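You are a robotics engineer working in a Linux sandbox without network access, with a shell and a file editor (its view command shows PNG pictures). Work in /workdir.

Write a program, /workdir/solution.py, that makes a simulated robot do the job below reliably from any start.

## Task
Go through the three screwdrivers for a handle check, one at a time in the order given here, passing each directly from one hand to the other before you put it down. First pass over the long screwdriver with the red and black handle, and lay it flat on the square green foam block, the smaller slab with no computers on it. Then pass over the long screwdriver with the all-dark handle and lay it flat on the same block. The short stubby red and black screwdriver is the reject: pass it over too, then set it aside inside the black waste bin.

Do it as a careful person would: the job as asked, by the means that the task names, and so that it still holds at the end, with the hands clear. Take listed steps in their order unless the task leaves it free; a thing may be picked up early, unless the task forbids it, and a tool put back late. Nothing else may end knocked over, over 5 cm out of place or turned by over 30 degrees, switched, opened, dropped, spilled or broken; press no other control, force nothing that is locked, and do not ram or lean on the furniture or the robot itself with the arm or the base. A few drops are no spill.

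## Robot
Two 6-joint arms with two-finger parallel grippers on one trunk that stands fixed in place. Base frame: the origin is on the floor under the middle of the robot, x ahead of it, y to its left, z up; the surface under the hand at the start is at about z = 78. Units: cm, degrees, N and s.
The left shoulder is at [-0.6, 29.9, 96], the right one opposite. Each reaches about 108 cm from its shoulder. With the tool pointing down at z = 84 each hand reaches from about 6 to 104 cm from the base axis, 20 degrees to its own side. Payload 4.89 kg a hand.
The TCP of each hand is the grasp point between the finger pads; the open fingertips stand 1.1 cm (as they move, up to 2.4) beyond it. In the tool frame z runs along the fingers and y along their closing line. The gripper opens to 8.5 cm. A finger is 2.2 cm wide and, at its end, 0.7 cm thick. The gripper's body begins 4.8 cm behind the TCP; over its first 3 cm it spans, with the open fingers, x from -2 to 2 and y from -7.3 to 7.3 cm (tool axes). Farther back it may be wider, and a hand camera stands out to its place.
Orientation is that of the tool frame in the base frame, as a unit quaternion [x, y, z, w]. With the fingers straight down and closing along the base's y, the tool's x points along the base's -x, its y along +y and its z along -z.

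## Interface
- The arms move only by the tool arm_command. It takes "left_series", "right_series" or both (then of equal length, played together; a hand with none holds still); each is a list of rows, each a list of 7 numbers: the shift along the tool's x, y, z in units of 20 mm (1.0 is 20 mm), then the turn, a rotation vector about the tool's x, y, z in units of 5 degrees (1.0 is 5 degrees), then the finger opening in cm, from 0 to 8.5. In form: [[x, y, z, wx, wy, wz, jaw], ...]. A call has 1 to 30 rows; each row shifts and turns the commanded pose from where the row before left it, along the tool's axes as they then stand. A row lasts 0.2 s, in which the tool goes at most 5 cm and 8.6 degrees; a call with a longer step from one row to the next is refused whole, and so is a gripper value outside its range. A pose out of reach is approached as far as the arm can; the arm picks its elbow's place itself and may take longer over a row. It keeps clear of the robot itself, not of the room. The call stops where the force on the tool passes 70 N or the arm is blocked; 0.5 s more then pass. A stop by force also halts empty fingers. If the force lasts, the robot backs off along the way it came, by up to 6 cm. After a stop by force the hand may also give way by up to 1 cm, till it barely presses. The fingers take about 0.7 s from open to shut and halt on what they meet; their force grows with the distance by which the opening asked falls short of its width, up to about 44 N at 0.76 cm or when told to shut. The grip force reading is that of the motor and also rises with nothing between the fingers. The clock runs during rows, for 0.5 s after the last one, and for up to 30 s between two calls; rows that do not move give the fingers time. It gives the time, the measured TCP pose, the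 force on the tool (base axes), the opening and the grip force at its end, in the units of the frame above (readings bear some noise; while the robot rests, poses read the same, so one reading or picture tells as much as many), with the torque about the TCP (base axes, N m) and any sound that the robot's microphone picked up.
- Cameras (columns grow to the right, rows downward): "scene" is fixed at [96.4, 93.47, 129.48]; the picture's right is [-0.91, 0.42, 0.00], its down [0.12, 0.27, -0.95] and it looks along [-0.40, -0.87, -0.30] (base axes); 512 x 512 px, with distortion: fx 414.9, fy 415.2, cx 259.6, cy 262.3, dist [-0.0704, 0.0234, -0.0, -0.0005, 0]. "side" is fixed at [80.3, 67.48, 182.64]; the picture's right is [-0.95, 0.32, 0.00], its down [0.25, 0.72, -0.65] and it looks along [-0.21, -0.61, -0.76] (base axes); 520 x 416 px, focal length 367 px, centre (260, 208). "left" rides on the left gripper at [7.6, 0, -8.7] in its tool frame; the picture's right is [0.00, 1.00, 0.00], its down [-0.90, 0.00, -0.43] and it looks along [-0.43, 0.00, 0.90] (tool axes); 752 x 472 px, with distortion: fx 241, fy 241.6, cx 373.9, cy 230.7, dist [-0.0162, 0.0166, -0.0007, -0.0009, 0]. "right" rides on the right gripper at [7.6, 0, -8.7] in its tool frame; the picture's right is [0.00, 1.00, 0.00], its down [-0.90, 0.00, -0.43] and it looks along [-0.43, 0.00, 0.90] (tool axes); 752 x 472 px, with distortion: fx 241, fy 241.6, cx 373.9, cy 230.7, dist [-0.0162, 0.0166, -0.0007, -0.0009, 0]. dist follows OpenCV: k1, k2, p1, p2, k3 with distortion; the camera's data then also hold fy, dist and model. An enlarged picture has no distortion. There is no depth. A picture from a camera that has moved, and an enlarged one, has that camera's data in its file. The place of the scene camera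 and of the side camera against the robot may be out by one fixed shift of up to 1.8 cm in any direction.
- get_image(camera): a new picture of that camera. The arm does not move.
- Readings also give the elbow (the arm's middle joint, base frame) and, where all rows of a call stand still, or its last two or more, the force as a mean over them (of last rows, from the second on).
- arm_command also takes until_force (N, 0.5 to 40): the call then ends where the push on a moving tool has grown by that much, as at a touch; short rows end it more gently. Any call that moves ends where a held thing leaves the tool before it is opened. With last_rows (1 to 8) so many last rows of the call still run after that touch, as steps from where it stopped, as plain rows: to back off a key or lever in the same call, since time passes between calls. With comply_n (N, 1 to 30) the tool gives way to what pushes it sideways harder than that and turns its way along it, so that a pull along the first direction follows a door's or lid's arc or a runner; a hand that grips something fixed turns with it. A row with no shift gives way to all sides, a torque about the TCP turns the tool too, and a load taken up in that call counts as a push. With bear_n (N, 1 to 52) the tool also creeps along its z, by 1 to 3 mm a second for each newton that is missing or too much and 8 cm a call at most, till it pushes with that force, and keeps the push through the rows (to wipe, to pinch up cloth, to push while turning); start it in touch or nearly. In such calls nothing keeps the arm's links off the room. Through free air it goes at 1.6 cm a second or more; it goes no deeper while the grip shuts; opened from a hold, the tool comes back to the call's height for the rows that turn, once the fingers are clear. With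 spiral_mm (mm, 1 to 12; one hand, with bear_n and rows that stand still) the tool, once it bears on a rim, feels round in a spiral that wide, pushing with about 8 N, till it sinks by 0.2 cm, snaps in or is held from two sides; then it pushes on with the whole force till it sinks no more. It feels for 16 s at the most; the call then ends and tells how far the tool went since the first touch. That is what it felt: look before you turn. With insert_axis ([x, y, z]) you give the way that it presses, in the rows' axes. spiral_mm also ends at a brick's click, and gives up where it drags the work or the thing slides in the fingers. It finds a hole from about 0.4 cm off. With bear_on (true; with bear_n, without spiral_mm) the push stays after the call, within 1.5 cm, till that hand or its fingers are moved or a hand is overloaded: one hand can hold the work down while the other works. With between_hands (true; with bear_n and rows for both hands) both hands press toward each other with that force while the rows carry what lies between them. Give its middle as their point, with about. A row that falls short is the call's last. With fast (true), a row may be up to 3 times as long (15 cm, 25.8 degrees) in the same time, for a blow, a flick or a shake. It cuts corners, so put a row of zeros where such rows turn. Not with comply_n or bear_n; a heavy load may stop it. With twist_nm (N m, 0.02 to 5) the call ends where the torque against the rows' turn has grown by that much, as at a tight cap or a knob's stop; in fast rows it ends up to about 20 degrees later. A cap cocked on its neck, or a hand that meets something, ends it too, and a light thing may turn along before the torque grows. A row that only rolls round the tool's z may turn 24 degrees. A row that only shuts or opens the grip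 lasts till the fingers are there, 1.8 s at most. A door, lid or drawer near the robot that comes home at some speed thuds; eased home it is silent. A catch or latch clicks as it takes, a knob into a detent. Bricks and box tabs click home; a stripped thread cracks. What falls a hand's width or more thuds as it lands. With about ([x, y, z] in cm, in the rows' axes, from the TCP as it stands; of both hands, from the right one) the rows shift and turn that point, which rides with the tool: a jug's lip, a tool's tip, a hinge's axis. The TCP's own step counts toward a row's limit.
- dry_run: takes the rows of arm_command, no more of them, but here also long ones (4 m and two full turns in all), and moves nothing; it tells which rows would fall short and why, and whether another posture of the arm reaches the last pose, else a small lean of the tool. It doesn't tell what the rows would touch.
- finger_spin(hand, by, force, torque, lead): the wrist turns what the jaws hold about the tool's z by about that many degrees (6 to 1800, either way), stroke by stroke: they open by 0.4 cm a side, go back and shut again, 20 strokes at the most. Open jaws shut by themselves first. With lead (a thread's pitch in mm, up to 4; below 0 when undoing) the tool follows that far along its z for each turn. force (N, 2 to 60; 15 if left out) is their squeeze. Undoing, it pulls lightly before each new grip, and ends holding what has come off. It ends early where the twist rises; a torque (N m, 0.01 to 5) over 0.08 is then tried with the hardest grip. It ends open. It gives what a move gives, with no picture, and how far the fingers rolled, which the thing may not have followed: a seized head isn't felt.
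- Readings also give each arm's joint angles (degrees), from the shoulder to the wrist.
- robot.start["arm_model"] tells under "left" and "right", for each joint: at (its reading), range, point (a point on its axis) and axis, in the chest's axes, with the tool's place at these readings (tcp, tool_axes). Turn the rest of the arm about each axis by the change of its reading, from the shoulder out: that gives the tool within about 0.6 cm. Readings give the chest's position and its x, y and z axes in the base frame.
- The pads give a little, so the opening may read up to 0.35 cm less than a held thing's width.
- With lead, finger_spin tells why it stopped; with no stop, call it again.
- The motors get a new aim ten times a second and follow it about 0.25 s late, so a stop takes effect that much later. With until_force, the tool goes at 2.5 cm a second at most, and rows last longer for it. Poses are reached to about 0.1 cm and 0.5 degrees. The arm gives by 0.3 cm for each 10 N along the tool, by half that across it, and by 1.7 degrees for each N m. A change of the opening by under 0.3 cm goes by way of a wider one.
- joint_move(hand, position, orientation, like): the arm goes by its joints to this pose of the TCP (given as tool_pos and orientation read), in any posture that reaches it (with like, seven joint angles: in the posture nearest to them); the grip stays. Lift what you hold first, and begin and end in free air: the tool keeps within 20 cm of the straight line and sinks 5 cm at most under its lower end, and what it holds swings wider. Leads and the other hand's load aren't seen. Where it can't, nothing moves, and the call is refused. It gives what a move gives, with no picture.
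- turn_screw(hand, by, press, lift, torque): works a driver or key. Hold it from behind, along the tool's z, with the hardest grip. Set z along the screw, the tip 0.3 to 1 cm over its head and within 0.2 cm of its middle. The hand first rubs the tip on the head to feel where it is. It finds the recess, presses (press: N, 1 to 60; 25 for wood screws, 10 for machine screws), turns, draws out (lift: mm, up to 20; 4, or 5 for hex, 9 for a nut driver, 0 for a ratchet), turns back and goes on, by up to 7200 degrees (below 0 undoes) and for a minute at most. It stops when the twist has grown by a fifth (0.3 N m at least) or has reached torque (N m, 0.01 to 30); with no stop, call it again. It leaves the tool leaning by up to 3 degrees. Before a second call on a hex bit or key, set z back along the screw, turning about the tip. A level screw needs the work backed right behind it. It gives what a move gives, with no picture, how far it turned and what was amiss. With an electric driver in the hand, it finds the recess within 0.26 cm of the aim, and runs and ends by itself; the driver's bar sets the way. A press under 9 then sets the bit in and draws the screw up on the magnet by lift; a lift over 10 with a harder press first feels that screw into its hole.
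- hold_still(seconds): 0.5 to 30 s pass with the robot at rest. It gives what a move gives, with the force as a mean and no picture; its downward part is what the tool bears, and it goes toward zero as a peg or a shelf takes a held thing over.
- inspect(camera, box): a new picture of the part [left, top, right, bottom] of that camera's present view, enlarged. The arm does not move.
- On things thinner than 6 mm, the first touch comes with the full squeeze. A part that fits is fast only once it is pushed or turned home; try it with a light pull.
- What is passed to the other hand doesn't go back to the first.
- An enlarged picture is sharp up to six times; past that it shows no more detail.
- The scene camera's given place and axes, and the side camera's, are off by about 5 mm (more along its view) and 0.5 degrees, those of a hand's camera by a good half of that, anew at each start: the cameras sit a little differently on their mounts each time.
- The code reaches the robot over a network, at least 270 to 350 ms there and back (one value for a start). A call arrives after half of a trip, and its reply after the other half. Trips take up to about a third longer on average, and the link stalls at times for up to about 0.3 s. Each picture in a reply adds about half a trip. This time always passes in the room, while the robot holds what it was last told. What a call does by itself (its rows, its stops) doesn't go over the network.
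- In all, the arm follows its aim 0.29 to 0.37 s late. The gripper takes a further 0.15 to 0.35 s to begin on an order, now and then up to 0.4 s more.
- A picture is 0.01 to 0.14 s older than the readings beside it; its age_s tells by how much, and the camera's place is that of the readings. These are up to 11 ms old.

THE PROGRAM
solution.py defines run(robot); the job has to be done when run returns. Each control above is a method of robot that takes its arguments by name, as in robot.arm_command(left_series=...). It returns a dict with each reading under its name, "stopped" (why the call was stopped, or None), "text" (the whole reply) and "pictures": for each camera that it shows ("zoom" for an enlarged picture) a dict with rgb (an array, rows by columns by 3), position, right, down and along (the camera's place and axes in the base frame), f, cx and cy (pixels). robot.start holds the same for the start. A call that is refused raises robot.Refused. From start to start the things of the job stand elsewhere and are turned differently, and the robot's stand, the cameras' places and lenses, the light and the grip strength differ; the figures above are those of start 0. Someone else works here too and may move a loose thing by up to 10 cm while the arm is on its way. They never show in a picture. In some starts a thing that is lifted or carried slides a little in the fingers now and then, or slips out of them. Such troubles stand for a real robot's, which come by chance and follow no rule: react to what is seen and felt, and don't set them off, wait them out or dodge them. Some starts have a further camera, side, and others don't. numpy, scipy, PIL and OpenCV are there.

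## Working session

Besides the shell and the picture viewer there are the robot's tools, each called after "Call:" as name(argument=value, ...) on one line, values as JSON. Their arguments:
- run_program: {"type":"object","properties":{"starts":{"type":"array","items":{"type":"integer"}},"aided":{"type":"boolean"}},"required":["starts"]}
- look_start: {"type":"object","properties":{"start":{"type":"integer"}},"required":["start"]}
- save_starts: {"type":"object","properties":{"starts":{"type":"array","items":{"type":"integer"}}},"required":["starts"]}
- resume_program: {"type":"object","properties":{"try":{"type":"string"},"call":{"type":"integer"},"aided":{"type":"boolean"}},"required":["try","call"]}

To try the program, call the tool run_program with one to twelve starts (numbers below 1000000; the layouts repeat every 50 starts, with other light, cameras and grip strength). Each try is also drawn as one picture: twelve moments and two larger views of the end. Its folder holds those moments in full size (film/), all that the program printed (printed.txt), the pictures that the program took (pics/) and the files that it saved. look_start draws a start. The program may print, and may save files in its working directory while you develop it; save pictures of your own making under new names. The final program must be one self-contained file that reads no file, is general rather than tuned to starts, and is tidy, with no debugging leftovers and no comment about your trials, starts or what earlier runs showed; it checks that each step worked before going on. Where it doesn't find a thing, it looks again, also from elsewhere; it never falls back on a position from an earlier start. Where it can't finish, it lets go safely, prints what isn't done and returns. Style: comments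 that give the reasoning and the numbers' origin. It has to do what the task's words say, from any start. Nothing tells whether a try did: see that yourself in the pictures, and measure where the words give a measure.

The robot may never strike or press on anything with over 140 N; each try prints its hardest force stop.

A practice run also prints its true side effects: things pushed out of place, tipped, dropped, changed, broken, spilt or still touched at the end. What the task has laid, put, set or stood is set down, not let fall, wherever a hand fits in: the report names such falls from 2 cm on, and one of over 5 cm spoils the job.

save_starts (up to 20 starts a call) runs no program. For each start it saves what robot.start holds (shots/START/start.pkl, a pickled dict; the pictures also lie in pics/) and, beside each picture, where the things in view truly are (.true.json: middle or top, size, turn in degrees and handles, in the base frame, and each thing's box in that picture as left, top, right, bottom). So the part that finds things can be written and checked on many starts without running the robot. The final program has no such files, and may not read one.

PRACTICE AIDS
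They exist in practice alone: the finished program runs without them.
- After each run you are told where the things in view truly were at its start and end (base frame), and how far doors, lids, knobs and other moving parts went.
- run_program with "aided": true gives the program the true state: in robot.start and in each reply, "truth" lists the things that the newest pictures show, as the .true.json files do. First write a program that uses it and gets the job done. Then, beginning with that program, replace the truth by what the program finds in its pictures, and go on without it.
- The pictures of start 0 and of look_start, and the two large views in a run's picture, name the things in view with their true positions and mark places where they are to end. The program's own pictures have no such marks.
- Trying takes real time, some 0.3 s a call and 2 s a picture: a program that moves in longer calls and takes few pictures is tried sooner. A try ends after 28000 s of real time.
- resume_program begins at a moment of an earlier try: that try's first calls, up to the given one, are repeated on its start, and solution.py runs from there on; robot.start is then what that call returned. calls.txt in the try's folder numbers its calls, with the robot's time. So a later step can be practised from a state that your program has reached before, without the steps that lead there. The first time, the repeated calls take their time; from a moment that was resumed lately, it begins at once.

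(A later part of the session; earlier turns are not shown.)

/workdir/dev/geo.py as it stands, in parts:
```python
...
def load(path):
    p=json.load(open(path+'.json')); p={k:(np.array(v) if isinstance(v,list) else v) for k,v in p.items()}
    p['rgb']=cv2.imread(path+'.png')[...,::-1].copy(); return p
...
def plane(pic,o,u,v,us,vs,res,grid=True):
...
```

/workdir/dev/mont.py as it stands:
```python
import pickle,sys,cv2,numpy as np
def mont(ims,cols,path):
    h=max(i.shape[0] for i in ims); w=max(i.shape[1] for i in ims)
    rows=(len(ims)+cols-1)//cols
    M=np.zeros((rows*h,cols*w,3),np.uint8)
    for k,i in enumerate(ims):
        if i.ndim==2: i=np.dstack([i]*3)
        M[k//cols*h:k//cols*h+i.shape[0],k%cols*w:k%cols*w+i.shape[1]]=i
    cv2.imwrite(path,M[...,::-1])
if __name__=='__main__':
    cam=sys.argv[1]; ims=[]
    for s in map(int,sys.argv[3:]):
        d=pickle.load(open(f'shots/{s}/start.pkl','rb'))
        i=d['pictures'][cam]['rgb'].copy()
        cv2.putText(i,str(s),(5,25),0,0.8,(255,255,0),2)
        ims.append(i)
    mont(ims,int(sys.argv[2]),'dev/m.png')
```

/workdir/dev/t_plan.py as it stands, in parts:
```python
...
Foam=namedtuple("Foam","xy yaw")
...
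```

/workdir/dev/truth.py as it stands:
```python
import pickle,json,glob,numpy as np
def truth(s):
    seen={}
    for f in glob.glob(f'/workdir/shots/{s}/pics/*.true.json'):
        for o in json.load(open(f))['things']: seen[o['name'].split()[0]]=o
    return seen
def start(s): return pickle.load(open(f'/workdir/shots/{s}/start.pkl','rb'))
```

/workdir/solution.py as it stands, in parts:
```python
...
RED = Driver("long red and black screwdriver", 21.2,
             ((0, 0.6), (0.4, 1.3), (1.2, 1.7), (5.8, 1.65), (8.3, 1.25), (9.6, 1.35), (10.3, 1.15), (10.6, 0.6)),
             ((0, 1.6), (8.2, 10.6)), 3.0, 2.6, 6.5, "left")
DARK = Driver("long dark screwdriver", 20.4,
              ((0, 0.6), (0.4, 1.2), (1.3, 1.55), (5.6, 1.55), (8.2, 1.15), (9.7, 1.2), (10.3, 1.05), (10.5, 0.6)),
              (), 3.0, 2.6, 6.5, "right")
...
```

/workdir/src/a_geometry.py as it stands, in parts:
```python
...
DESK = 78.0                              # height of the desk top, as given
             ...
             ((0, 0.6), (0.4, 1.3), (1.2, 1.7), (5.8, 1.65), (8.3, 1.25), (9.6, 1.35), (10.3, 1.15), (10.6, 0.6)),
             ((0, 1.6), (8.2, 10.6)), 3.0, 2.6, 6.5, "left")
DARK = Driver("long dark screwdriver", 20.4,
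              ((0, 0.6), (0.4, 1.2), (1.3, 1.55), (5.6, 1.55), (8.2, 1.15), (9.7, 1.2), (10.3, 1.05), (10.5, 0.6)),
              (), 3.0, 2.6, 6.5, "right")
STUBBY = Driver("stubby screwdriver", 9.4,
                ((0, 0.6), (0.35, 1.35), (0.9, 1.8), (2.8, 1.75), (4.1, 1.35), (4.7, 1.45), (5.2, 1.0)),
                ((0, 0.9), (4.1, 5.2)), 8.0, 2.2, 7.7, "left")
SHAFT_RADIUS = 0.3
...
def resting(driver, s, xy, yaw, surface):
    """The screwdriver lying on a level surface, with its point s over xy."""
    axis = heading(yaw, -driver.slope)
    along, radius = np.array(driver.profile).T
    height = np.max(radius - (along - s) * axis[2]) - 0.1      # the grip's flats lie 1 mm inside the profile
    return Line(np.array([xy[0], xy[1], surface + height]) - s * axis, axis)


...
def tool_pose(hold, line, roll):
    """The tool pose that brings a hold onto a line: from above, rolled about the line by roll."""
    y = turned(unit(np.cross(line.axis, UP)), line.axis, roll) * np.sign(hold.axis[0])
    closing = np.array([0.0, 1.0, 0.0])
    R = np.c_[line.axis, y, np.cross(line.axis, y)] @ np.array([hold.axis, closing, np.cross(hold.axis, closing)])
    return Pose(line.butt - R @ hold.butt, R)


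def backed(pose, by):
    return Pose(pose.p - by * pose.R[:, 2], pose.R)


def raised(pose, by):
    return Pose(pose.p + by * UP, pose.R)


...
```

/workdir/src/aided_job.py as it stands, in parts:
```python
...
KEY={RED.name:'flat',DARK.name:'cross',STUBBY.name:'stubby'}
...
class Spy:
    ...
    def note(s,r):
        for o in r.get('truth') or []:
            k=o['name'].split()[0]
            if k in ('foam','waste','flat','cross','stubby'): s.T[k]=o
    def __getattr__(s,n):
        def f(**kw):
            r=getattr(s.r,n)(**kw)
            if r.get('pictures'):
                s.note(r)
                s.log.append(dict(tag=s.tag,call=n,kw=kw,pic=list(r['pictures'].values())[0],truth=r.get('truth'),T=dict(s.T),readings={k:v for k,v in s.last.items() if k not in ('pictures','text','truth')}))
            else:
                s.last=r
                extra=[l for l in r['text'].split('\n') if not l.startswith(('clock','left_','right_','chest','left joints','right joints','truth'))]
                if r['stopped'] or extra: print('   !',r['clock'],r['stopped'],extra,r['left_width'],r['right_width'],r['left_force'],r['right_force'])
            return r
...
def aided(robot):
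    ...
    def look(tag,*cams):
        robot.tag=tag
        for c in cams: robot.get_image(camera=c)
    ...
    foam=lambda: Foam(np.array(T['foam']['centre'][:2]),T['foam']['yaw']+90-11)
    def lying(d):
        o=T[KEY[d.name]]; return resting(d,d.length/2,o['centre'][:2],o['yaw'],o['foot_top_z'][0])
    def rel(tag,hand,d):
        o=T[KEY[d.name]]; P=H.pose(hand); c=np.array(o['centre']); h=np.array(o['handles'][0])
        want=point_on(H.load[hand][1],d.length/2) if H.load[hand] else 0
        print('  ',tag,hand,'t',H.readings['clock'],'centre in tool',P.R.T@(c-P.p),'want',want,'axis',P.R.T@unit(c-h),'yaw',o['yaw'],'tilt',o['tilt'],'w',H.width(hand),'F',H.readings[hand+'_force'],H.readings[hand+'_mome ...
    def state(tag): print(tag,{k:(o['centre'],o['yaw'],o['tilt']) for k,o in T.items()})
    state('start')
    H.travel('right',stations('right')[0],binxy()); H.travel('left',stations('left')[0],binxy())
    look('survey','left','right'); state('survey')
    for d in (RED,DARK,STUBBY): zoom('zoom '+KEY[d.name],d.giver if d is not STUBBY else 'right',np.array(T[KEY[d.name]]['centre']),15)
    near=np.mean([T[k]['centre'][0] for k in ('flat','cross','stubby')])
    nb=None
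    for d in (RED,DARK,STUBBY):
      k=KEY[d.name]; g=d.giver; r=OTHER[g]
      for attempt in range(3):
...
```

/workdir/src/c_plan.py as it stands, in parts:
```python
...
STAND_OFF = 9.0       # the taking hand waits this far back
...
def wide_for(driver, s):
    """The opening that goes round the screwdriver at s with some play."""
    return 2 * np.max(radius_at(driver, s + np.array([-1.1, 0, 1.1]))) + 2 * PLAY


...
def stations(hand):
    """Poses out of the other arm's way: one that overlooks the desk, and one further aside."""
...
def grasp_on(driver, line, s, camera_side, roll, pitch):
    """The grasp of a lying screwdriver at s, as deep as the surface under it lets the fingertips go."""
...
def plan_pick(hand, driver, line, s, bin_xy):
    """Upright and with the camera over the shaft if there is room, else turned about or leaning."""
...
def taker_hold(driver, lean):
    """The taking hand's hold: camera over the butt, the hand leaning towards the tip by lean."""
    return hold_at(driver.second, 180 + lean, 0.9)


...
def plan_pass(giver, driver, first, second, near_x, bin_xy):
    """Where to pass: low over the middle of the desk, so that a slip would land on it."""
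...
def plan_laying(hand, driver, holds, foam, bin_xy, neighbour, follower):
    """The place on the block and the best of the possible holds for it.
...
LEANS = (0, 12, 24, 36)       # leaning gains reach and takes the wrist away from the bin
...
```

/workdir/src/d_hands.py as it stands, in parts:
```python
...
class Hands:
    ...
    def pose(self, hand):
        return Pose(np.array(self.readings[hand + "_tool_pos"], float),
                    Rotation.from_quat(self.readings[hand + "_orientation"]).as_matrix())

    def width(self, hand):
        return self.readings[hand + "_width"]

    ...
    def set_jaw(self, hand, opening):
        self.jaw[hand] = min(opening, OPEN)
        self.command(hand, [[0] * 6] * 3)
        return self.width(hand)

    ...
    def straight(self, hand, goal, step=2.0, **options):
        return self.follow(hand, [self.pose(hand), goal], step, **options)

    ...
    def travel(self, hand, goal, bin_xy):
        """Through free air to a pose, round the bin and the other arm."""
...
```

Call:
run_program(starts=[0], aided=true)

```text
start 0: the program crashed; ended at 32 s after 18 calls; force stops 0; side effects: flat screwdriver is still touched; picture: runs/004_start0/film.png
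truly, at the start (base frame, cm): flat screwdriver middle [59.9, 38.3, 79.5], turned -48.0 degrees; foam block middle [70.5, -0.3, 79.2], turned 6.0 degrees; cross screwdriver middle [56.3, -39.5, 79.5], turned 174.0 degrees; stubby screwdriver middle [55.3, -18.1, 79.6], turned -52.0 degrees; waste bin middle [83.2, -35.5, 91.5], turned -166.0 degrees
truly, at the end (base frame, cm): flat screwdriver middle [59.8, 38.4, 92.6], turned -48.0 degrees; foam block middle [70.5, -0.3, 79.2], turned 6.0 degrees; cross screwdriver middle [56.3, -39.5, 79.5], turned 174.0 degrees; stubby screwdriver middle [55.3, -18.1, 79.6], turned -52.0 degrees; waste bin middle [83.2, -35.5, 91.5], turned -166.0 degrees; power adapter middle [56.5, 52.7, 79.7], turned -61.0 degrees; power adapter middle [74.6, 37.1, 79.7], turned 62.0 degrees; long foam shaving middle [77.1, 52.2, 78.1], turned 90.0 degrees; adapter lead middle [79.6, 54.0, 79.5]; network cable middle [50.3, 14.6, 78.3]; foam chip middle [84.7, 35.2, 78.2], turned 90.0 degrees; adapter lead middle [89.1, 50.8, 79.8]; power strip middle [92.6, 51.9, 82.0], turned 88.0 degrees; grey cable a-end plug middle [47.7, 82.4, 78.5], turned -166.0 degrees; grey cable b-end plug middle [55.5, 83.9, 78.5], turned -174.0 degrees
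truly, parts that move: grey cable a-end plug latch turns from 0 (shut) to 4 (open) degrees: -0 at the start, -0 to -0 on the way, -0 at the end; power strip switch turns from -11 (shut) to 11 (open) degrees: -11 at the start, -11 to -11 on the way, -11 at the end
start {'flat': ([59.9, 38.3, 79.5], -48.0, 0), 'foam': ([70.5, -0.3, 79.2], 6.0, 0), 'cross': ([56.3, -39.5, 79.5], 174.0, 0), 'stubby': ([55.3, -18.1, 79.6], -52.0, 0), 'waste': ([83.2, -35.5, 91.5], -166.0, 0)}
survey {'flat': ([59.9, 38.3, 79.5], -48.0, 0), 'foam': ([70.5, -0.3, 79.2], 6.0, 0), 'cross': ([56.3, -39.5, 79.5], 174.0, 0), 'stubby': ([55.3, -18.1, 79.6], -52.0, 0), 'waste': ([83.2, -35.5, 91.5], -166.0, 0)}
== flat
   gripped left t 27.8 centre in tool [ 7.96 -0.02  1.06] want [7.99 0.   1.36] axis [ 1.    0.01 -0.02] yaw -48.0 tilt 0 w 3.32 F [0.0, -0.4, 0.7] [0.0, 0.02, 0.02]
   lifted left t 31.4 centre in tool [ 7.91 -0.02  1.1 ] want [7.99 0.   1.36] axis [ 1.   -0.01 -0.01] yaw -48.0 tilt 1 w 3.32 F [-1.0, -0.3, -0.4] [0.03, 0.03, 0.02]
Traceback (most recent call last):
  File "solution.py", line 612, in run
    try: aided(spy)
         ~~~~~^^^^^
  File "solution.py", line 658, in aided
    else: hold=plan_laying(r,d,[taker_hold(d,l) for l in LEANS],foam(),binxy(),nb,DARK if d is RED else None).hold
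               ^^^^^^^^^^^^^^^^^^^^^^^^^^^^^^^^^^^^^^^^^^^^^^^^^^^^^^^^^^^^^^^^^^^^^^^^^^^^^^^^^^^^^^^^^^^^^^^^^^^
AttributeError: 'NoneType' object has no attribute 'hold'
```

```bash
cd /workdir; python3 dev/t_plan.py 0; grep -n "3\.4" src/c_plan.py; python3 - <<'E'
exec(open('/workdir/solution.py').read())
print(plan_laying('right',RED,[taker_hold(RED,l) for l in LEANS],Foam(np.array([70.5,-0.3]),85.),np.array([83.2,-35.5]),None,DARK))
E
python3 - <<'E'
import pickle
L=pickle.load(open('/workdir/runs/004_start0/log.pkl','rb'))
print([ (o['name'],o['centre']) for o in L[-1]['truth']])
E
```

```text
0 flat   pick tilt 0 g6.4 sl44 sp 113 d0.9 | lay tilt 3 g4.4 sl13 sp -64 lean 0 roll 0 turn  0 | pass [61.  8. 92.] yaw 165 sp  -31 -127 0.1s
0 cross  pick tilt 8 g4.2 sl38 sp  -6 d1.2 | lay tilt 3 g8.5 sl17 sp 110 lean 0 roll 0 turn  0 | pass [53.  8. 93.] yaw -15 sp -130  -29 0.0s
0 stubby pick tilt 0 g6.3 sl17 sp -12 d0.9 top0 g2.0 | bin tilt 6 g2.0 sl14 sp 150 [-2.8 -0.9 86.9] | pass [63.  7. 92.] yaw 165 sp  145 -107 2.7s
181:    """Places on the block as (cost, line): 3.4 to either side of its middle, best along its long side.
186:    for turn, across in itertools.product(range(0, 360, 15), (-3.4, 3.4)):
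Grasp(pose=Pose(p=array([73.62, -3.63, 82.91]), R=array([[-0.09, -1.  , -0.  ],
       [-0.99,  0.09, -0.05],
       [ 0.05,  0.  , -1.  ]])), hold=Line(butt=array([6.5, 0. , 0.9]), axis=array([-1.,  0.,  0.])))
[('flat screwdriver', [59.8, 38.4, 92.6]), ('foam block', [70.5, -0.3, 79.2]), ('cross screwdriver', [56.3, -39.5, 79.5]), ('stubby screwdriver', [55.3, -18.1, 79.6]), ('waste bin', [83.2, -35.5, 91.5]), ('power adapter', [56.5, 52.7, 79.7]), ('power adapter', [74.6, 37.1, 79.7]), ('long foam shaving', [77.1, 52.2, 78.1]), ('adapter lead', [79.6, 54.0, 79.5]), ('network cable', [50.3, 14.6, 78.3]), ('foam chip', [84.7, 35.2, 78.2]), ('adapter lead', [89.1, 50.8, 79.8]), ('power strip', [92.6, 51.9, 82.0])]
```

```bash
cd /workdir; sed -i "s/if k in ('foam','waste','flat','cross','stubby'): s.T\[k\]=o/if o['name'] in ('foam block','waste bin') or o['name'].endswith(' screwdriver'): s.T[k]=o/" src/aided_job.py; sed -i "s/for o in json.load(open(f))\['things'\]: seen/for o in json.load(open(f))['things']:\n            if o['name'] in ('foam block','waste bin') or o['name'].endswith(' screwdriver'): seen/" dev/truth.py; cat src/a_geometry.py src/c_plan.py src/d_hands.py src/aided_job.py > solution.py
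```

```text
(no output)
```

Call:
run_program(starts=[0], aided=true)

```text
start 0: the program ran to its end; ended at 303 s after 139 calls; force stops 0; side effects: screwdriver doesn't lie flat; picture: runs/005_start0/film.png
truly, at the start (base frame, cm): flat screwdriver middle [59.9, 38.3, 79.5], turned -48.0 degrees; foam block middle [70.5, -0.3, 79.2], turned 6.0 degrees; cross screwdriver middle [56.3, -39.5, 79.5], turned 174.0 degrees; stubby screwdriver middle [55.3, -18.1, 79.6], turned -52.0 degrees; waste bin middle [83.2, -35.5, 91.5], turned -166.0 degrees
truly, at the end (base frame, cm): flat screwdriver middle [74.5, 0.3, 81.5], turned 85.0 degrees; foam block middle [70.5, -0.3, 79.2], turned 6.0 degrees; cross screwdriver middle [67.5, 1.2, 81.5], turned 84.0 degrees; stubby screwdriver middle [78.9, -37.9, 79.9], turned -146.0 degrees; waste bin middle [83.2, -35.5, 91.5], turned -166.0 degrees; network cable middle [50.3, 14.6, 78.3]
truly, parts that move: grey cable a-end plug latch turns from 0 (shut) to 4 (open) degrees: -0 at the start, -0 to -0 on the way, -0 at the end; power strip switch turns from -11 (shut) to 11 (open) degrees: -11 at the start, -11 to -11 on the way, -11 at the end; yellow cable b-end plug latch turns from 0 (shut) to 4 (open) degrees: -0 at the start, -0 to -0 on the way, -0 at the end; yellow cable a-end plug latch turns from 0 (shut) to 4 (open) degrees: -0 at the start, -0 to -0 on the way, -0 at the end
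26] axis [-1.    0.01 -0.  ] yaw -52.0 tilt 0 w 3.54 F [-0.6, 0.1, -0.3] [0.03, 0.02, 0.02]
   lifted left t 203.1 centre in tool [-2.46 -0.07  0.92] want [-2.48  0.    1.26] axis [-1.   -0.01 -0.04] yaw -52.0 tilt 0 w 3.54 F [-0.5, 0.1, -1.0] [0.0, 0.0, 0.01]
   offer left t 218.3 centre in tool [-2.46  0.04  0.96] want [-2.48  0.    1.26] axis [-1.    0.   -0.02] yaw 158.0 tilt 61 w 3.54 F [0.3, -0.3, -1.3] [-0.01, 0.02, -0.01]
   shift [0.12 0.23 0.17]
   taker err [-0.02  0.02 -0.01]
   both left t 229.5 centre in tool [-2.51  0.03  0.91] want [-2.48  0.    1.26] axis [-1.    0.   -0.02] yaw 158.0 tilt 61 w 3.54 F [-0.1, 0.9, 2.3] [-0.04, -0.02, -0.05]
   both right t 229.5 centre in tool [ 1.62 -0.38  3.39] want [1.72 0.   3.36] axis [-0.63 -0.13 -0.77] yaw 158.0 tilt 61 w 0.55 F [0.1, -0.4, 0.1] [0.0, 0.16, -0.08]
   taken right t 237.3 centre in tool [ 1.63 -0.37  3.39] want [1.72 0.   3.36] axis [-0.63 -0.13 -0.77] yaw 158.0 tilt 61 w 0.55 F [0.0, 0.1, 0.3] [0.02, 0.01, -0.01]
   overbin right t 267.6 centre in tool [ 1.2  -0.35  3.55] want [1.72 0.   3.36] axis [-0.54 -0.12 -0.84] yaw -168.0 tilt 109 w 0.55 F [-0.2, 1.6, -2.1] [-0.03, 0.03, 0.01]
   ! 280.7 stopped in row 15 (right hand): the force on the tool changed by as much as was asked; the commanded pose now lies on the row's line, as far along as the tool got ["stopped in row 15 (right hand): the force on the tool changed by as much as was asked; the commanded pose now lies on the row's line, as far along as the tool got"] 8.51 0.55 [0.7, 0.0, -0.4] [0.7, -0.9, 0.3]
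   inbin right t 282.3 centre in tool [ 1.22 -0.34  3.57] want [1.72 0.   3.36] axis [-0.51 -0.14 -0.85] yaw -166.0 tilt 105 w 0.55 F [0.0, 0.5, -0.5] [0.03, 0.04, 0.02]
   z [-0.02  0.05 -0.37] {'name': 'stubby screwdriver', 'centre': [80.9, -35.6, 82.9], 'size': [9.5, 3.6, 3.3], 'yaw': -166.0, 'tilt': 105, 'foot_top_z': [77.6, 88.3], 'handles': [[82.0, -35.4, 80.6]]}
{'name': 'stubby screwdriver', 'centre': [78.9, -37.9, 79.9], 'size': [9.5, 3.6, 3.3], 'yaw': -146.0, 'tilt': 100, 'foot_top_z': [77.4, 82.3], 'handles': [[81.0, -36.4, 80.1]]}
{'name': 'stubby screwdriver', 'centre': [78.9, -37.9, 79.9], 'size': [9.5, 3.6, 3.3], 'yaw': -146.0, 'tilt': 100, 'foot_top_z': [77.4, 82.3], 'handles': [[81.0, -36.4, 80.1]]}
after {'flat': ([74.5, 0.3, 81.5], 85.0, 137), 'foam': ([70.5, -0.3, 79.2], 6.0, 0), 'cross': ([67.5, 1.2, 81.5], 84.0, 137), 'stubby': ([78.9, -37.9, 79.9], -146.0, 100), 'waste': ([83.2, -35.5, 91.5], -166.0, 0)}
```

```bash
cd /workdir; cut -c1-250 runs/005_start0/printed.txt | head -42
```

```text
start {'flat': ([59.9, 38.3, 79.5], -48.0, 0), 'foam': ([70.5, -0.3, 79.2], 6.0, 0), 'cross': ([56.3, -39.5, 79.5], 174.0, 0), 'stubby': ([55.3, -18.1, 79.6], -52.0, 0), 'waste': ([83.2, -35.5, 91.5], -166.0, 0)}
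survey {'flat': ([59.9, 38.3, 79.5], -48.0, 0), 'foam': ([70.5, -0.3, 79.2], 6.0, 0), 'cross': ([56.3, -39.5, 79.5], 174.0, 0), 'stubby': ([55.3, -18.1, 79.6], -52.0, 0), 'waste': ([83.2, -35.5, 91.5], -166.0, 0)}
== flat
   gripped left t 27.8 centre in tool [ 7.96 -0.03  1.03] want [7.99 0.   1.36] axis [ 1.    0.   -0.01] yaw -48.0 tilt 0 w 3.36 F [-0.3, -0.8, 0.4] [0.01, 0.0, 0.01]
   lifted left t 31.4 centre in tool [ 8.04 -0.04  1.01] want [7.99 0.   1.36] axis [ 1.    0.   -0.01] yaw -48.0 tilt 1 w 3.29 F [-0.7, 0.5, -0.3] [0.06, 0.02, 0.01]
   offer left t 43.8 centre in tool [ 7.97 -0.03  1.07] want [7.99 0.   1.36] axis [ 1.    0.01 -0.01] yaw 163.0 tilt 67 w 3.19 F [0.7, 0.0, -0.9] [0.02, -0.08, 0.0]
   shift [0.11 0.23 0.17]
   taker err [-0.03  0.01  0.06]
   both left t 54.6 centre in tool [7.96 0.05 1.12] want [7.99 0.   1.36] axis [1. 0. 0.] yaw 163.0 tilt 67 w 3.19 F [0.7, -1.6, -0.8] [0.67, -0.04, 0.06]
   both right t 54.6 centre in tool [-4.02 -0.22  0.97] want [-4.1  0.   0.9] axis [-1.   -0.04  0.03] yaw 163.0 tilt 67 w 3.15 F [-0.7, 0.9, -0.1] [-0.73, 0.04, -0.04]
   taken right t 62.4 centre in tool [-4.03 -0.23  0.96] want [-4.1  0.   0.9] axis [-1.   -0.04  0.03] yaw 162.0 tilt 67 w 3.15 F [-0.2, 0.2, 0.1] [0.01, -0.02, -0.04]
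   overfoam right t 71.4 centre in tool [-4.08 -0.3   0.95] want [-4.1  0.   0.9] axis [-1.   -0.04  0.05] yaw 83.0 tilt 126 w 3.15 F [-1.2, -0.9, -0.6] [-0.02, -0.03, -0.02]
   ! 79.0 stopped in row 15 (right hand): the force on the tool changed by as much as was asked; the commanded pose now lies on the row's line, as far along as the tool got ["stopped in row 15 (right hand): the force on the tool changed by as much as
   down right t 80.7 centre in tool [-4.04 -0.34  0.91] want [-4.1  0.   0.9] axis [-1.   -0.04  0.03] yaw 83.0 tilt 126 w 3.15 F [0.3, -0.2, -0.2] [-0.01, -0.02, -0.01]
   z [-0.01  0.09 -0.19] {'name': 'flat screwdriver', 'centre': [74.3, 0.4, 81.6], 'size': [21.4, 3.4, 3.1], 'yaw': 83.0, 'tilt': 126, 'foot_top_z': [78.3, 84.8], 'handles': [[73.5, -5.6, 82.1]]}
{'name': 'flat screwdriver', 'centre': [74.5, 0.3, 81.5], 'size': [21.4, 3.4, 3.1], 'yaw': 85.0, 'tilt': 137, 'foot_top_z': [78.1, 84.9], 'handles': [[73.9, -5.6, 82.2]]}
after {'flat': ([74.5, 0.3, 81.5], 85.0, 137), 'foam': ([70.5, -0.3, 79.2], 6.0, 0), 'cross': ([56.3, -39.5, 79.5], 174.0, 0), 'stubby': ([55.3, -18.1, 79.6], -52.0, 0), 'waste': ([83.2, -35.5, 91.5], -166.0, 0)}
== cross
   gripped right t 112.4 centre in tool [7.56 0.06 0.25] want [7.57 0.   0.56] axis [ 0.99  0.   -0.14] yaw 174.0 tilt 1 w 3.35 F [0.3, 0.2, -0.1] [-0.01, 0.0, -0.01]
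   lifted right t 116.1 centre in tool [7.53 0.05 0.22] want [7.57 0.   0.56] axis [ 0.99  0.   -0.16] yaw 174.0 tilt 1 w 3.35 F [1.1, 0.5, -1.2] [-0.02, -0.05, 0.01]
   offer right t 126.8 centre in tool [7.67 0.01 0.72] want [7.57 0.   0.56] axis [ 1.   -0.01 -0.09] yaw -15.0 tilt 69 w 3.21 F [0.9, 0.2, -0.9] [0.02, 0.05, 0.0]
   shift [ 0.12  0.1  -0.09]
   taker err [-0.05 -0.05 -0.07]
   both right t 137.6 centre in tool [7.68 0.06 0.69] want [7.57 0.   0.56] axis [ 1.    0.02 -0.1 ] yaw -15.0 tilt 69 w 3.21 F [0.2, -1.5, 1.2] [-0.13, -0.04, -0.09]
   both left t 137.6 centre in tool [-4.07  0.01  0.66] want [-3.7  0.   0.9] axis [-1.    0.01  0.02] yaw -15.0 tilt 69 w 3.22 F [0.4, 0.8, 0.1] [0.17, -0.04, 0.01]
   taken left t 145.5 centre in tool [-4.07  0.03  0.65] want [-3.7  0.   0.9] axis [-1.    0.02  0.01] yaw -15.0 tilt 69 w 3.22 F [-0.1, -0.9, -0.6] [-0.01, 0.03, 0.0]
   overfoam left t 158.1 centre in tool [-3.96  0.    0.6 ] want [-3.7  0.   0.9] axis [-1.    0.01  0.02] yaw 86.0 tilt 129 w 3.22 F [0.2, 0.1, -0.2] [-0.04, 0.0, 0.04]
   ! 165.6 stopped in row 14 (left hand): the force on the tool changed by as much as was asked; the commanded pose now lies on the row's line, as far along as the tool got ["stopped in row 14 (left hand): the force on the tool changed by as much as 
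   down left t 167.3 centre in tool [-4.02 -0.02  0.66] want [-3.7  0.   0.9] axis [-1.   -0.    0.02] yaw 86.0 tilt 129 w 3.22 F [0.7, 0.0, 0.4] [-0.05, 0.01, 0.0]
   z [-0.04 -0.02 -0.12] {'name': 'cross screwdriver', 'centre': [67.2, 1.3, 81.8], 'size': [20.4, 3.4, 3.1], 'yaw': 86.0, 'tilt': 129, 'foot_top_z': [78.9, 84.7], 'handles': [[66.7, -4.3, 82.2]]}
{'name': 'cross screwdriver', 'centre': [67.5, 1.2, 81.5], 'size': [20.4, 3.4, 3.1], 'yaw': 84.0, 'tilt': 137, 'foot_top_z': [78.2, 84.9], 'handles': [[66.9, -4.4, 82.2]]}
after {'flat': ([74.5, 0.3, 81.5], 85.0, 137), 'foam': ([70.5, -0.3, 79.2], 6.0, 0), 'cross': ([67.5, 1.2, 81.5], 84.0, 137), 'stubby': ([55.3, -18.1, 79.6], -52.0, 0), 'waste': ([83.2, -35.5, 91.5], -166.0, 0)}
== stubby
   gripped left t 199.4 centre in tool [-2.47 -0.02  1.  ] want [-2.48  0.    1.26] axis [-1.    0.01 -0.  ] yaw -52.0 tilt 0 w 3.54 F [-0.6, 0.1, -0.3] [0.03, 0.02, 0.02]
   lifted left t 203.1 centre in tool [-2.46 -0.07  0.92] want [-2.48  0.    1.26] axis [-1.   -0.01 -0.04] yaw -52.0 tilt 0 w 3.54 F [-0.5, 0.1, -1.0] [0.0, 0.0, 0.01]
   offer left t 218.3 centre in tool [-2.46  0.04  0.96] want [-2.48  0.    1.26] axis [-1.    0.   -0.02] yaw 158.0 tilt 61 w 3.54 F [0.3, -0.3, -1.3] [-0.01, 0.02, -0.01]
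   shift [0.12 0.23 0.17]
   taker err [-0.02  0.02 -0.01]
   both left t 229.5 centre in tool [-2.51  0.03  0.91] want [-2.48  0.    1.26] axis [-1.    0.   -0.02] yaw 158.0 tilt 61 w 3.54 F [-0.1, 0.9, 2.3] [-0.04, -0.02, -0.05]
   both right t 229.5 centre in tool [ 1.62 -0.38  3.39] want [1.72 0.   3.36] axis [-0.63 -0.13 -0.77] yaw 158.0 tilt 61 w 0.55 F [0.1, -0.4, 0.1] [0.0, 0.16, -0.08]
   taken right t 237.3 centre in tool [ 1.63 -0.37  3.39] want [1.72 0.   3.36] axis [-0.63 -0.13 -0.77] yaw 158.0 tilt 61 w 0.55 F [0.0, 0.1, 0.3] [0.02, 0.01, -0.01]
   overbin right t 267.6 centre in tool [ 1.2  -0.35  3.55] want [1.72 0.   3.36] axis [-0.54 -0.12 -0.84] yaw -168.0 tilt 109 w 0.55 F [-0.2, 1.6, -2.1] [-0.03, 0.03, 0.01]
```

View /workdir/runs/005_start0/film.png

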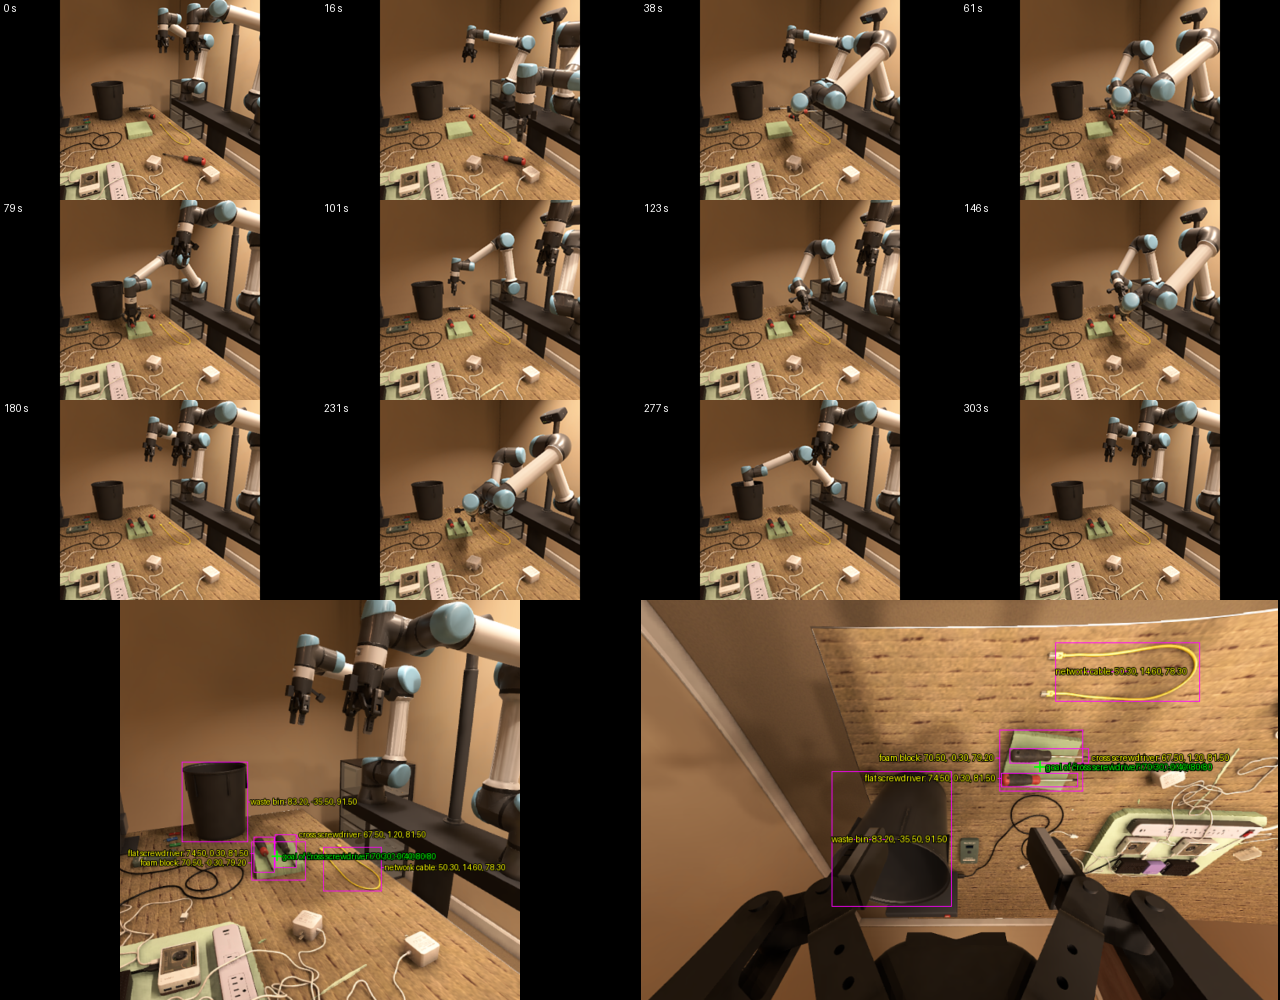

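```bash
cd /workdir; cat > dev/show.py <<'E'
import sys,pickle,cv2
sys.path.insert(0,'/workdir/dev')
from mont import mont
def log(run): return pickle.load(open(f'/workdir/runs/{run}/log.pkl','rb'))
if __name__=='__main__':
    L=log(sys.argv[1])
    if len(sys.argv)==2:
        print(' | '.join(f"{i} {l['tag']} {l['kw']['camera'][0]}" for i,l in enumerate(L))); sys.exit()
    cols=int(sys.argv[2]); sc=float(sys.argv[3]); ims=[]
    for i in map(int,sys.argv[4:]):
        im=cv2.resize(L[i]['pic']['rgb'],None,fx=sc,fy=sc,interpolation=cv2.INTER_AREA)
        cv2.putText(im,f"{i} {L[i]['tag']} {L[i]['kw']['camera']}",(5,15),0,0.5,(255,255,0),1); ims.append(im)
    mont(ims,cols,'/workdir/dev/m.png')
E
python3 dev/show.py 005_start0; python3 dev/show.py 005_start0 2 1 7 10 9 11 13 14 16 19
```

```text
0 survey l | 1 survey r | 2 zoom flat l | 3 zoom cross r | 4 zoom stubby r | 5 hover flat l | 6 close flat l | 7 gripped flat l | 8 lifted flat l | 9 offer flat l | 10 offer flat r | 11 both flat r | 12 both flat s | 13 taken flat l | 14 taken flat r | 15 overfoam flat l | 16 overfoam flat r | 17 down flat r | 18 done flat l | 19 done flat r | 20 after flat l | 21 after flat r | 22 hover cross r | 23 close cross r | 24 gripped cross r | 25 lifted cross r | 26 offer cross r | 27 offer cross l | 28 both cross l | 29 both cross s | 30 taken cross r | 31 taken cross l | 32 overfoam cross r | 33 overfoam cross l | 34 down cross l | 35 done cross r | 36 done cross l | 37 after cross r | 38 after cross l | 39 hover stubby l | 40 close stubby l | 41 gripped stubby l | 42 lifted stubby l | 43 offer stubby l | 44 offer stubby r | 45 both stubby r | 46 both stubby s | 47 taken stubby l | 48 taken stubby r | 49 overbin stubby l | 50 overbin stubby r | 51 inbin stubby r | 52 inbin stubby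 s | 53 inbin stubby s | 54 released stubby r | 55 done stubby r | 56 after stubby l | 57 after stubby r
```

View /workdir/dev/m.png

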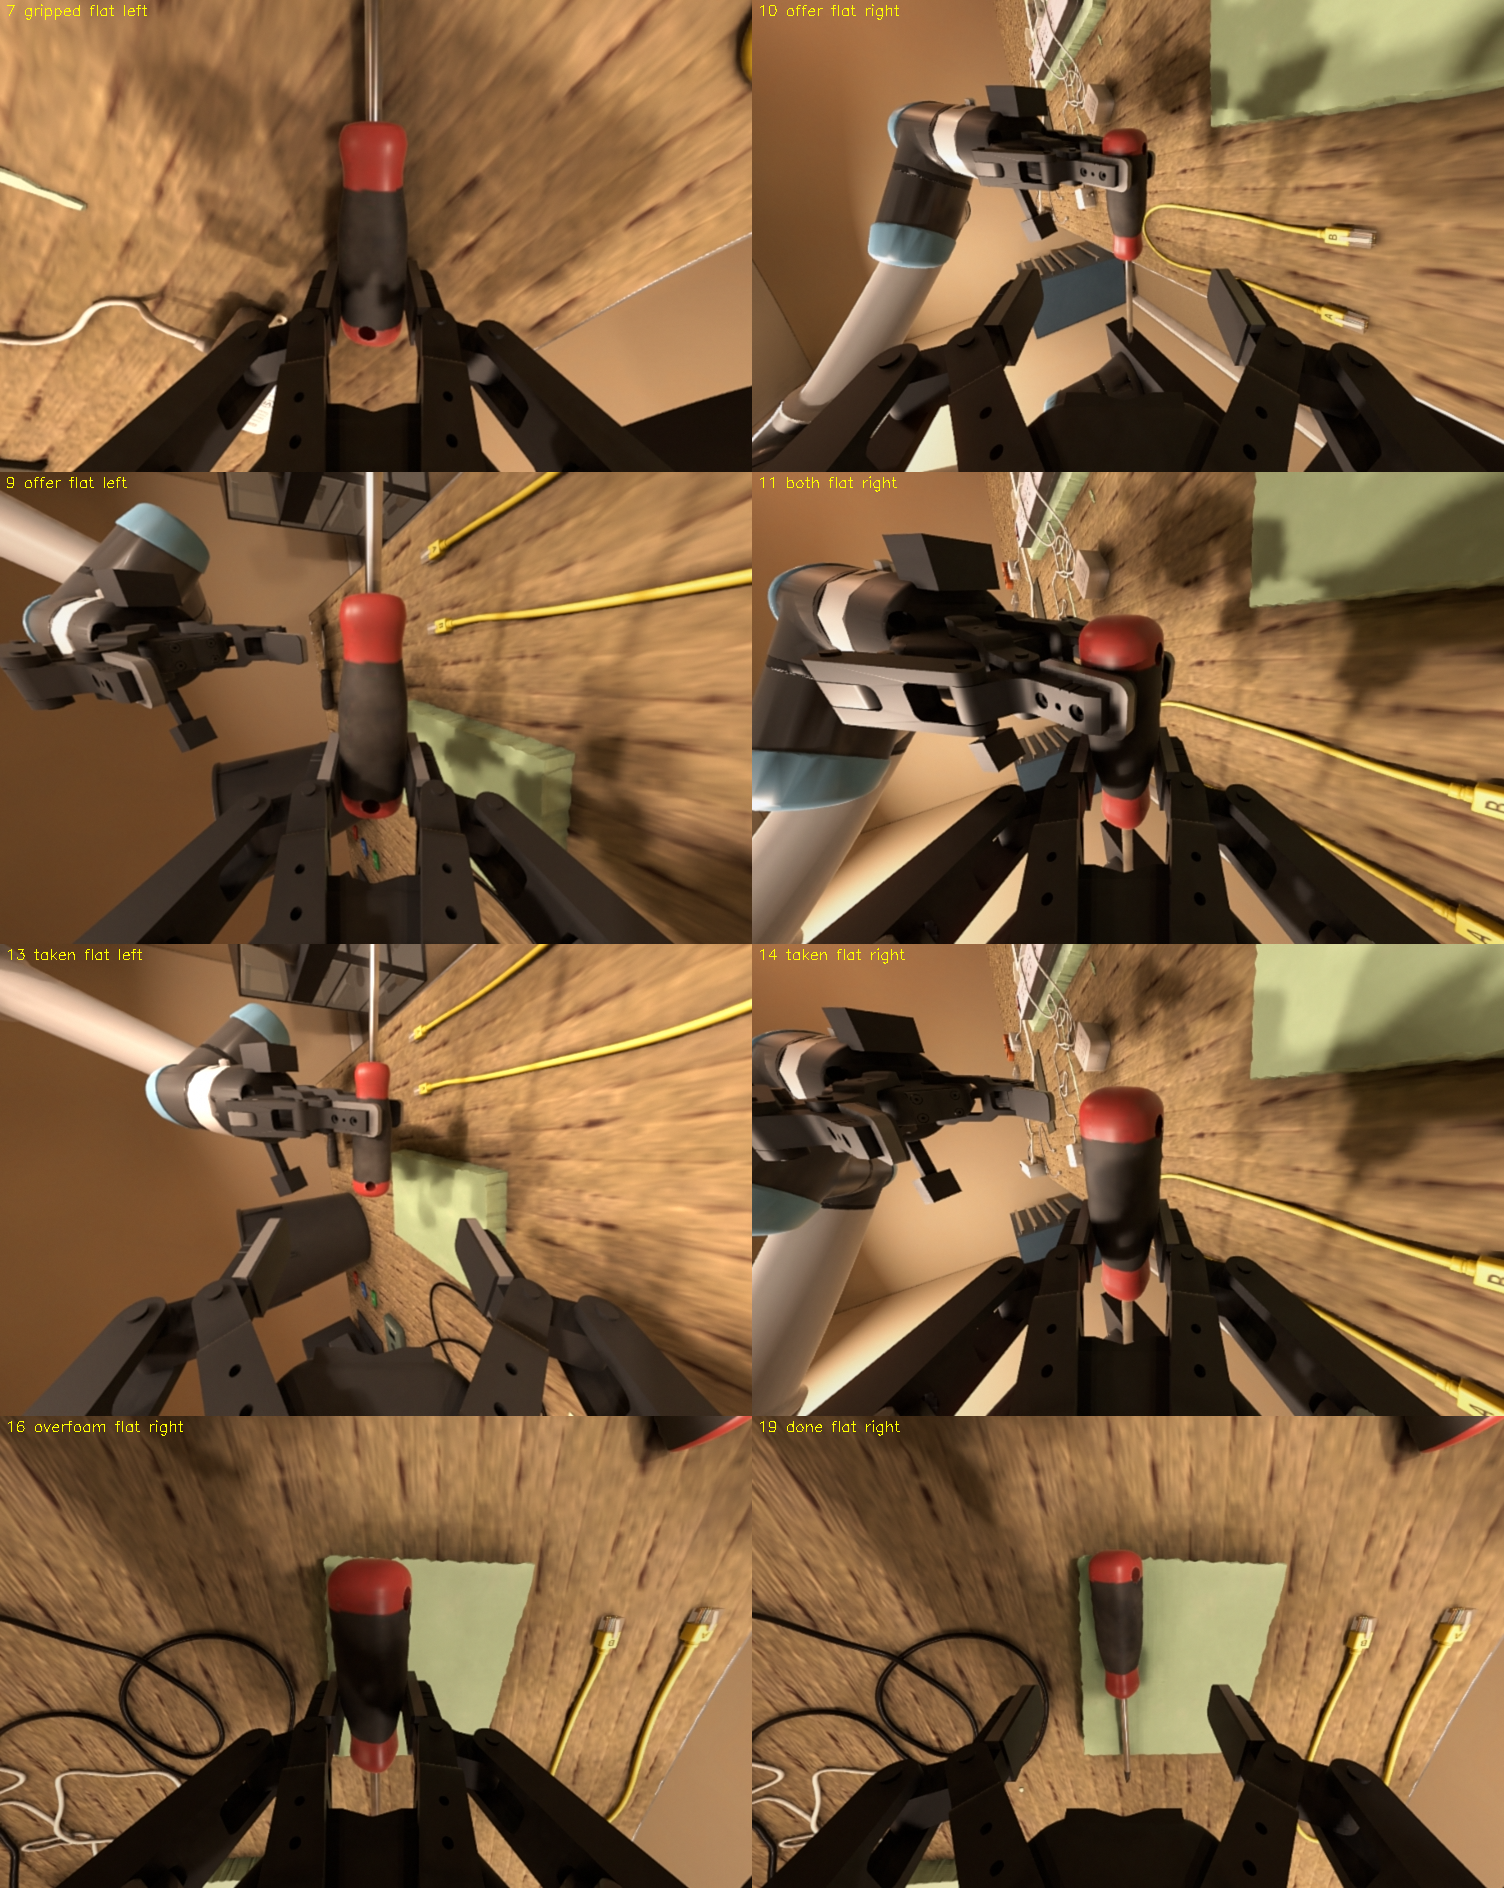

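```bash
cd /workdir; python3 - <<'E'
import sys; sys.path.insert(0,'dev')
from geo import *; from mont import mont; from show import log
from scipy.spatial.transform import Rotation
L=log('005_start0'); ims=[]
for i,h in ((10,'left'),(27,'right'),(44,'left')):
    r=L[i]['readings']; p=np.array(r[h+'_tool_pos']); R=Rotation.from_quat(r[h+'_orientation']).as_matrix()
    ims.append(plane(L[i]['pic'],p,R[:,0],R[:,2],(-9,21),(-3,5),0.022))
mont(ims,1,'dev/m.png')
E
```

```text
(no output)
```

View /workdir/dev/m.png

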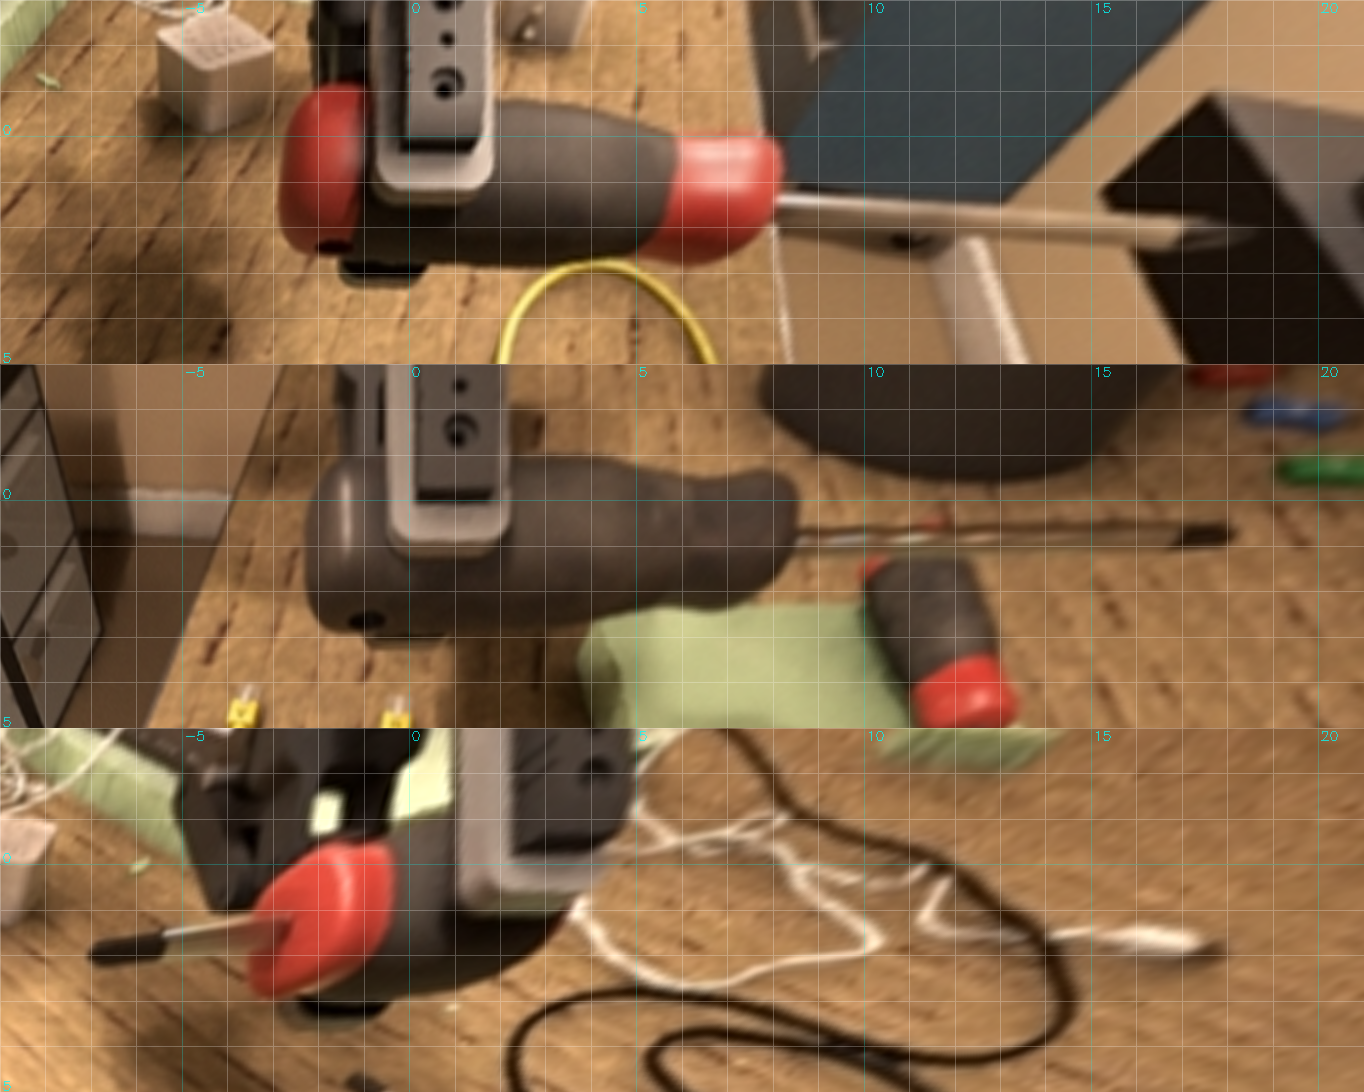

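```bash
cd /workdir; sed -i 's/((0, 1.6), (8.2, 10.6)), 3.0/((0, 1.6), (8.2, 10.6)), 4.0/; s/(), 3.0, 2.6/(), 4.0, 2.6/; s/(4.1, 5.2)), 8.0/(4.1, 5.2)), 9.0/' src/a_geometry.py
python3 - <<'E'
s=open('/workdir/src/aided_job.py').read()
head=s[:s.index("    state('start')")]
exp=head+'''
    global SPLAY
    b=binxy()
    def pick(g,d,s,roll=0):
        line=lying(d); line=resting(d,d.length/2,T[KEY[d.name]]['centre'][:2],T[KEY[d.name]]['yaw'],DESK)
        G=plan_pick(g,d,line,s,b); G=grasp_on(d,line,s,np.sign(G.hold.axis[0]),roll,0)
        H.set_jaw(g,wide_for(d,s)+0.5)
        if np.linalg.norm(H.pose(g).p-G.pose.p)>9: H.travel(g,backed(G.pose,6),b)
        else: H.straight(g,backed(G.pose,4))
        H.straight(g,G.pose,1.0); H.set_jaw(g,0); H.load[g]=(d,G.hold); H.straight(g,raised(G.pose,4))
        return G,line
    if T['flat']['yaw']==-48:
      for g,d in (('left',RED),):
        k=KEY[d.name]
        for roll in (12,-12,20,-20,28,-28,35,35,35,35,35,35,35,35,35,35,35):
            G,line=pick(g,d,4.0,-roll*0.35 if abs(roll)>30 else 0); w=H.width(g)
            P=tool_pose(G.hold,line,roll*0.65 if abs(roll)>30 else roll)
            H.straight(g,raised(P,3)); H.straight(g,raised(P,1.2)); H.straight(g,raised(P,-0.6),0.2,until_force=4)
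            H.load[g]=None; H.set_jaw(g,5); H.straight(g,backed(H.pose(g),6)); look('roll',g)
            print('ROLL',roll,w,T[k]['tilt'],T[k]['centre'],T[k]['handles'],T[k]['yaw'])
    else:
        SPLAY=88
        d=RED;g='left';r='right';k='flat'
        H.travel(r,stations(r)[1],b)
        G,line=pick(g,d,2.6)
        H.straight(g,raised(G.pose,13))
        hold=plan_laying(r,d,[taker_hold(d,l) for l in LEANS],foam(),b,None,None).hold
        P=plan_pass(g,d,G.hold,hold,55,b); print(P)
        H.travel(g,P.giver,b); H.travel(r,backed(P.taker,STAND_OFF),b); H.set_jaw(r,5.2)
        H.straight(r,P.taker,1.0,until_force=6); H.set_jaw(r,0); look('both',r); rel('both',g,d)
        H.load[r]=(d,hold); H.load[g]=None; H.set_jaw(g,6); H.straight(g,backed(P.giver,STAND_OFF)); H.travel(g,stations(g)[1],b)
        L=plan_laying(r,d,[hold],foam(),b,None,None); H.travel(r,backed(L.pose,6),b)
        H.straight(r,raised(L.pose,1.2),1.0); H.straight(r,raised(L.pose,-1.0),0.15,until_force=5); look('down',r); print(T[k])
        H.load[r]=None; H.set_jaw(r,4.8); H.straight(r,backed(L.pose,8)); look('done',r); print(T[k])
'''
open('/workdir/src/exp1.py','w').write(exp.replace("print('   !',","0 and print('   !',"))
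E
cat src/a_geometry.py src/c_plan.py src/d_hands.py src/exp1.py > solution.py
```

```text
(no output)
```

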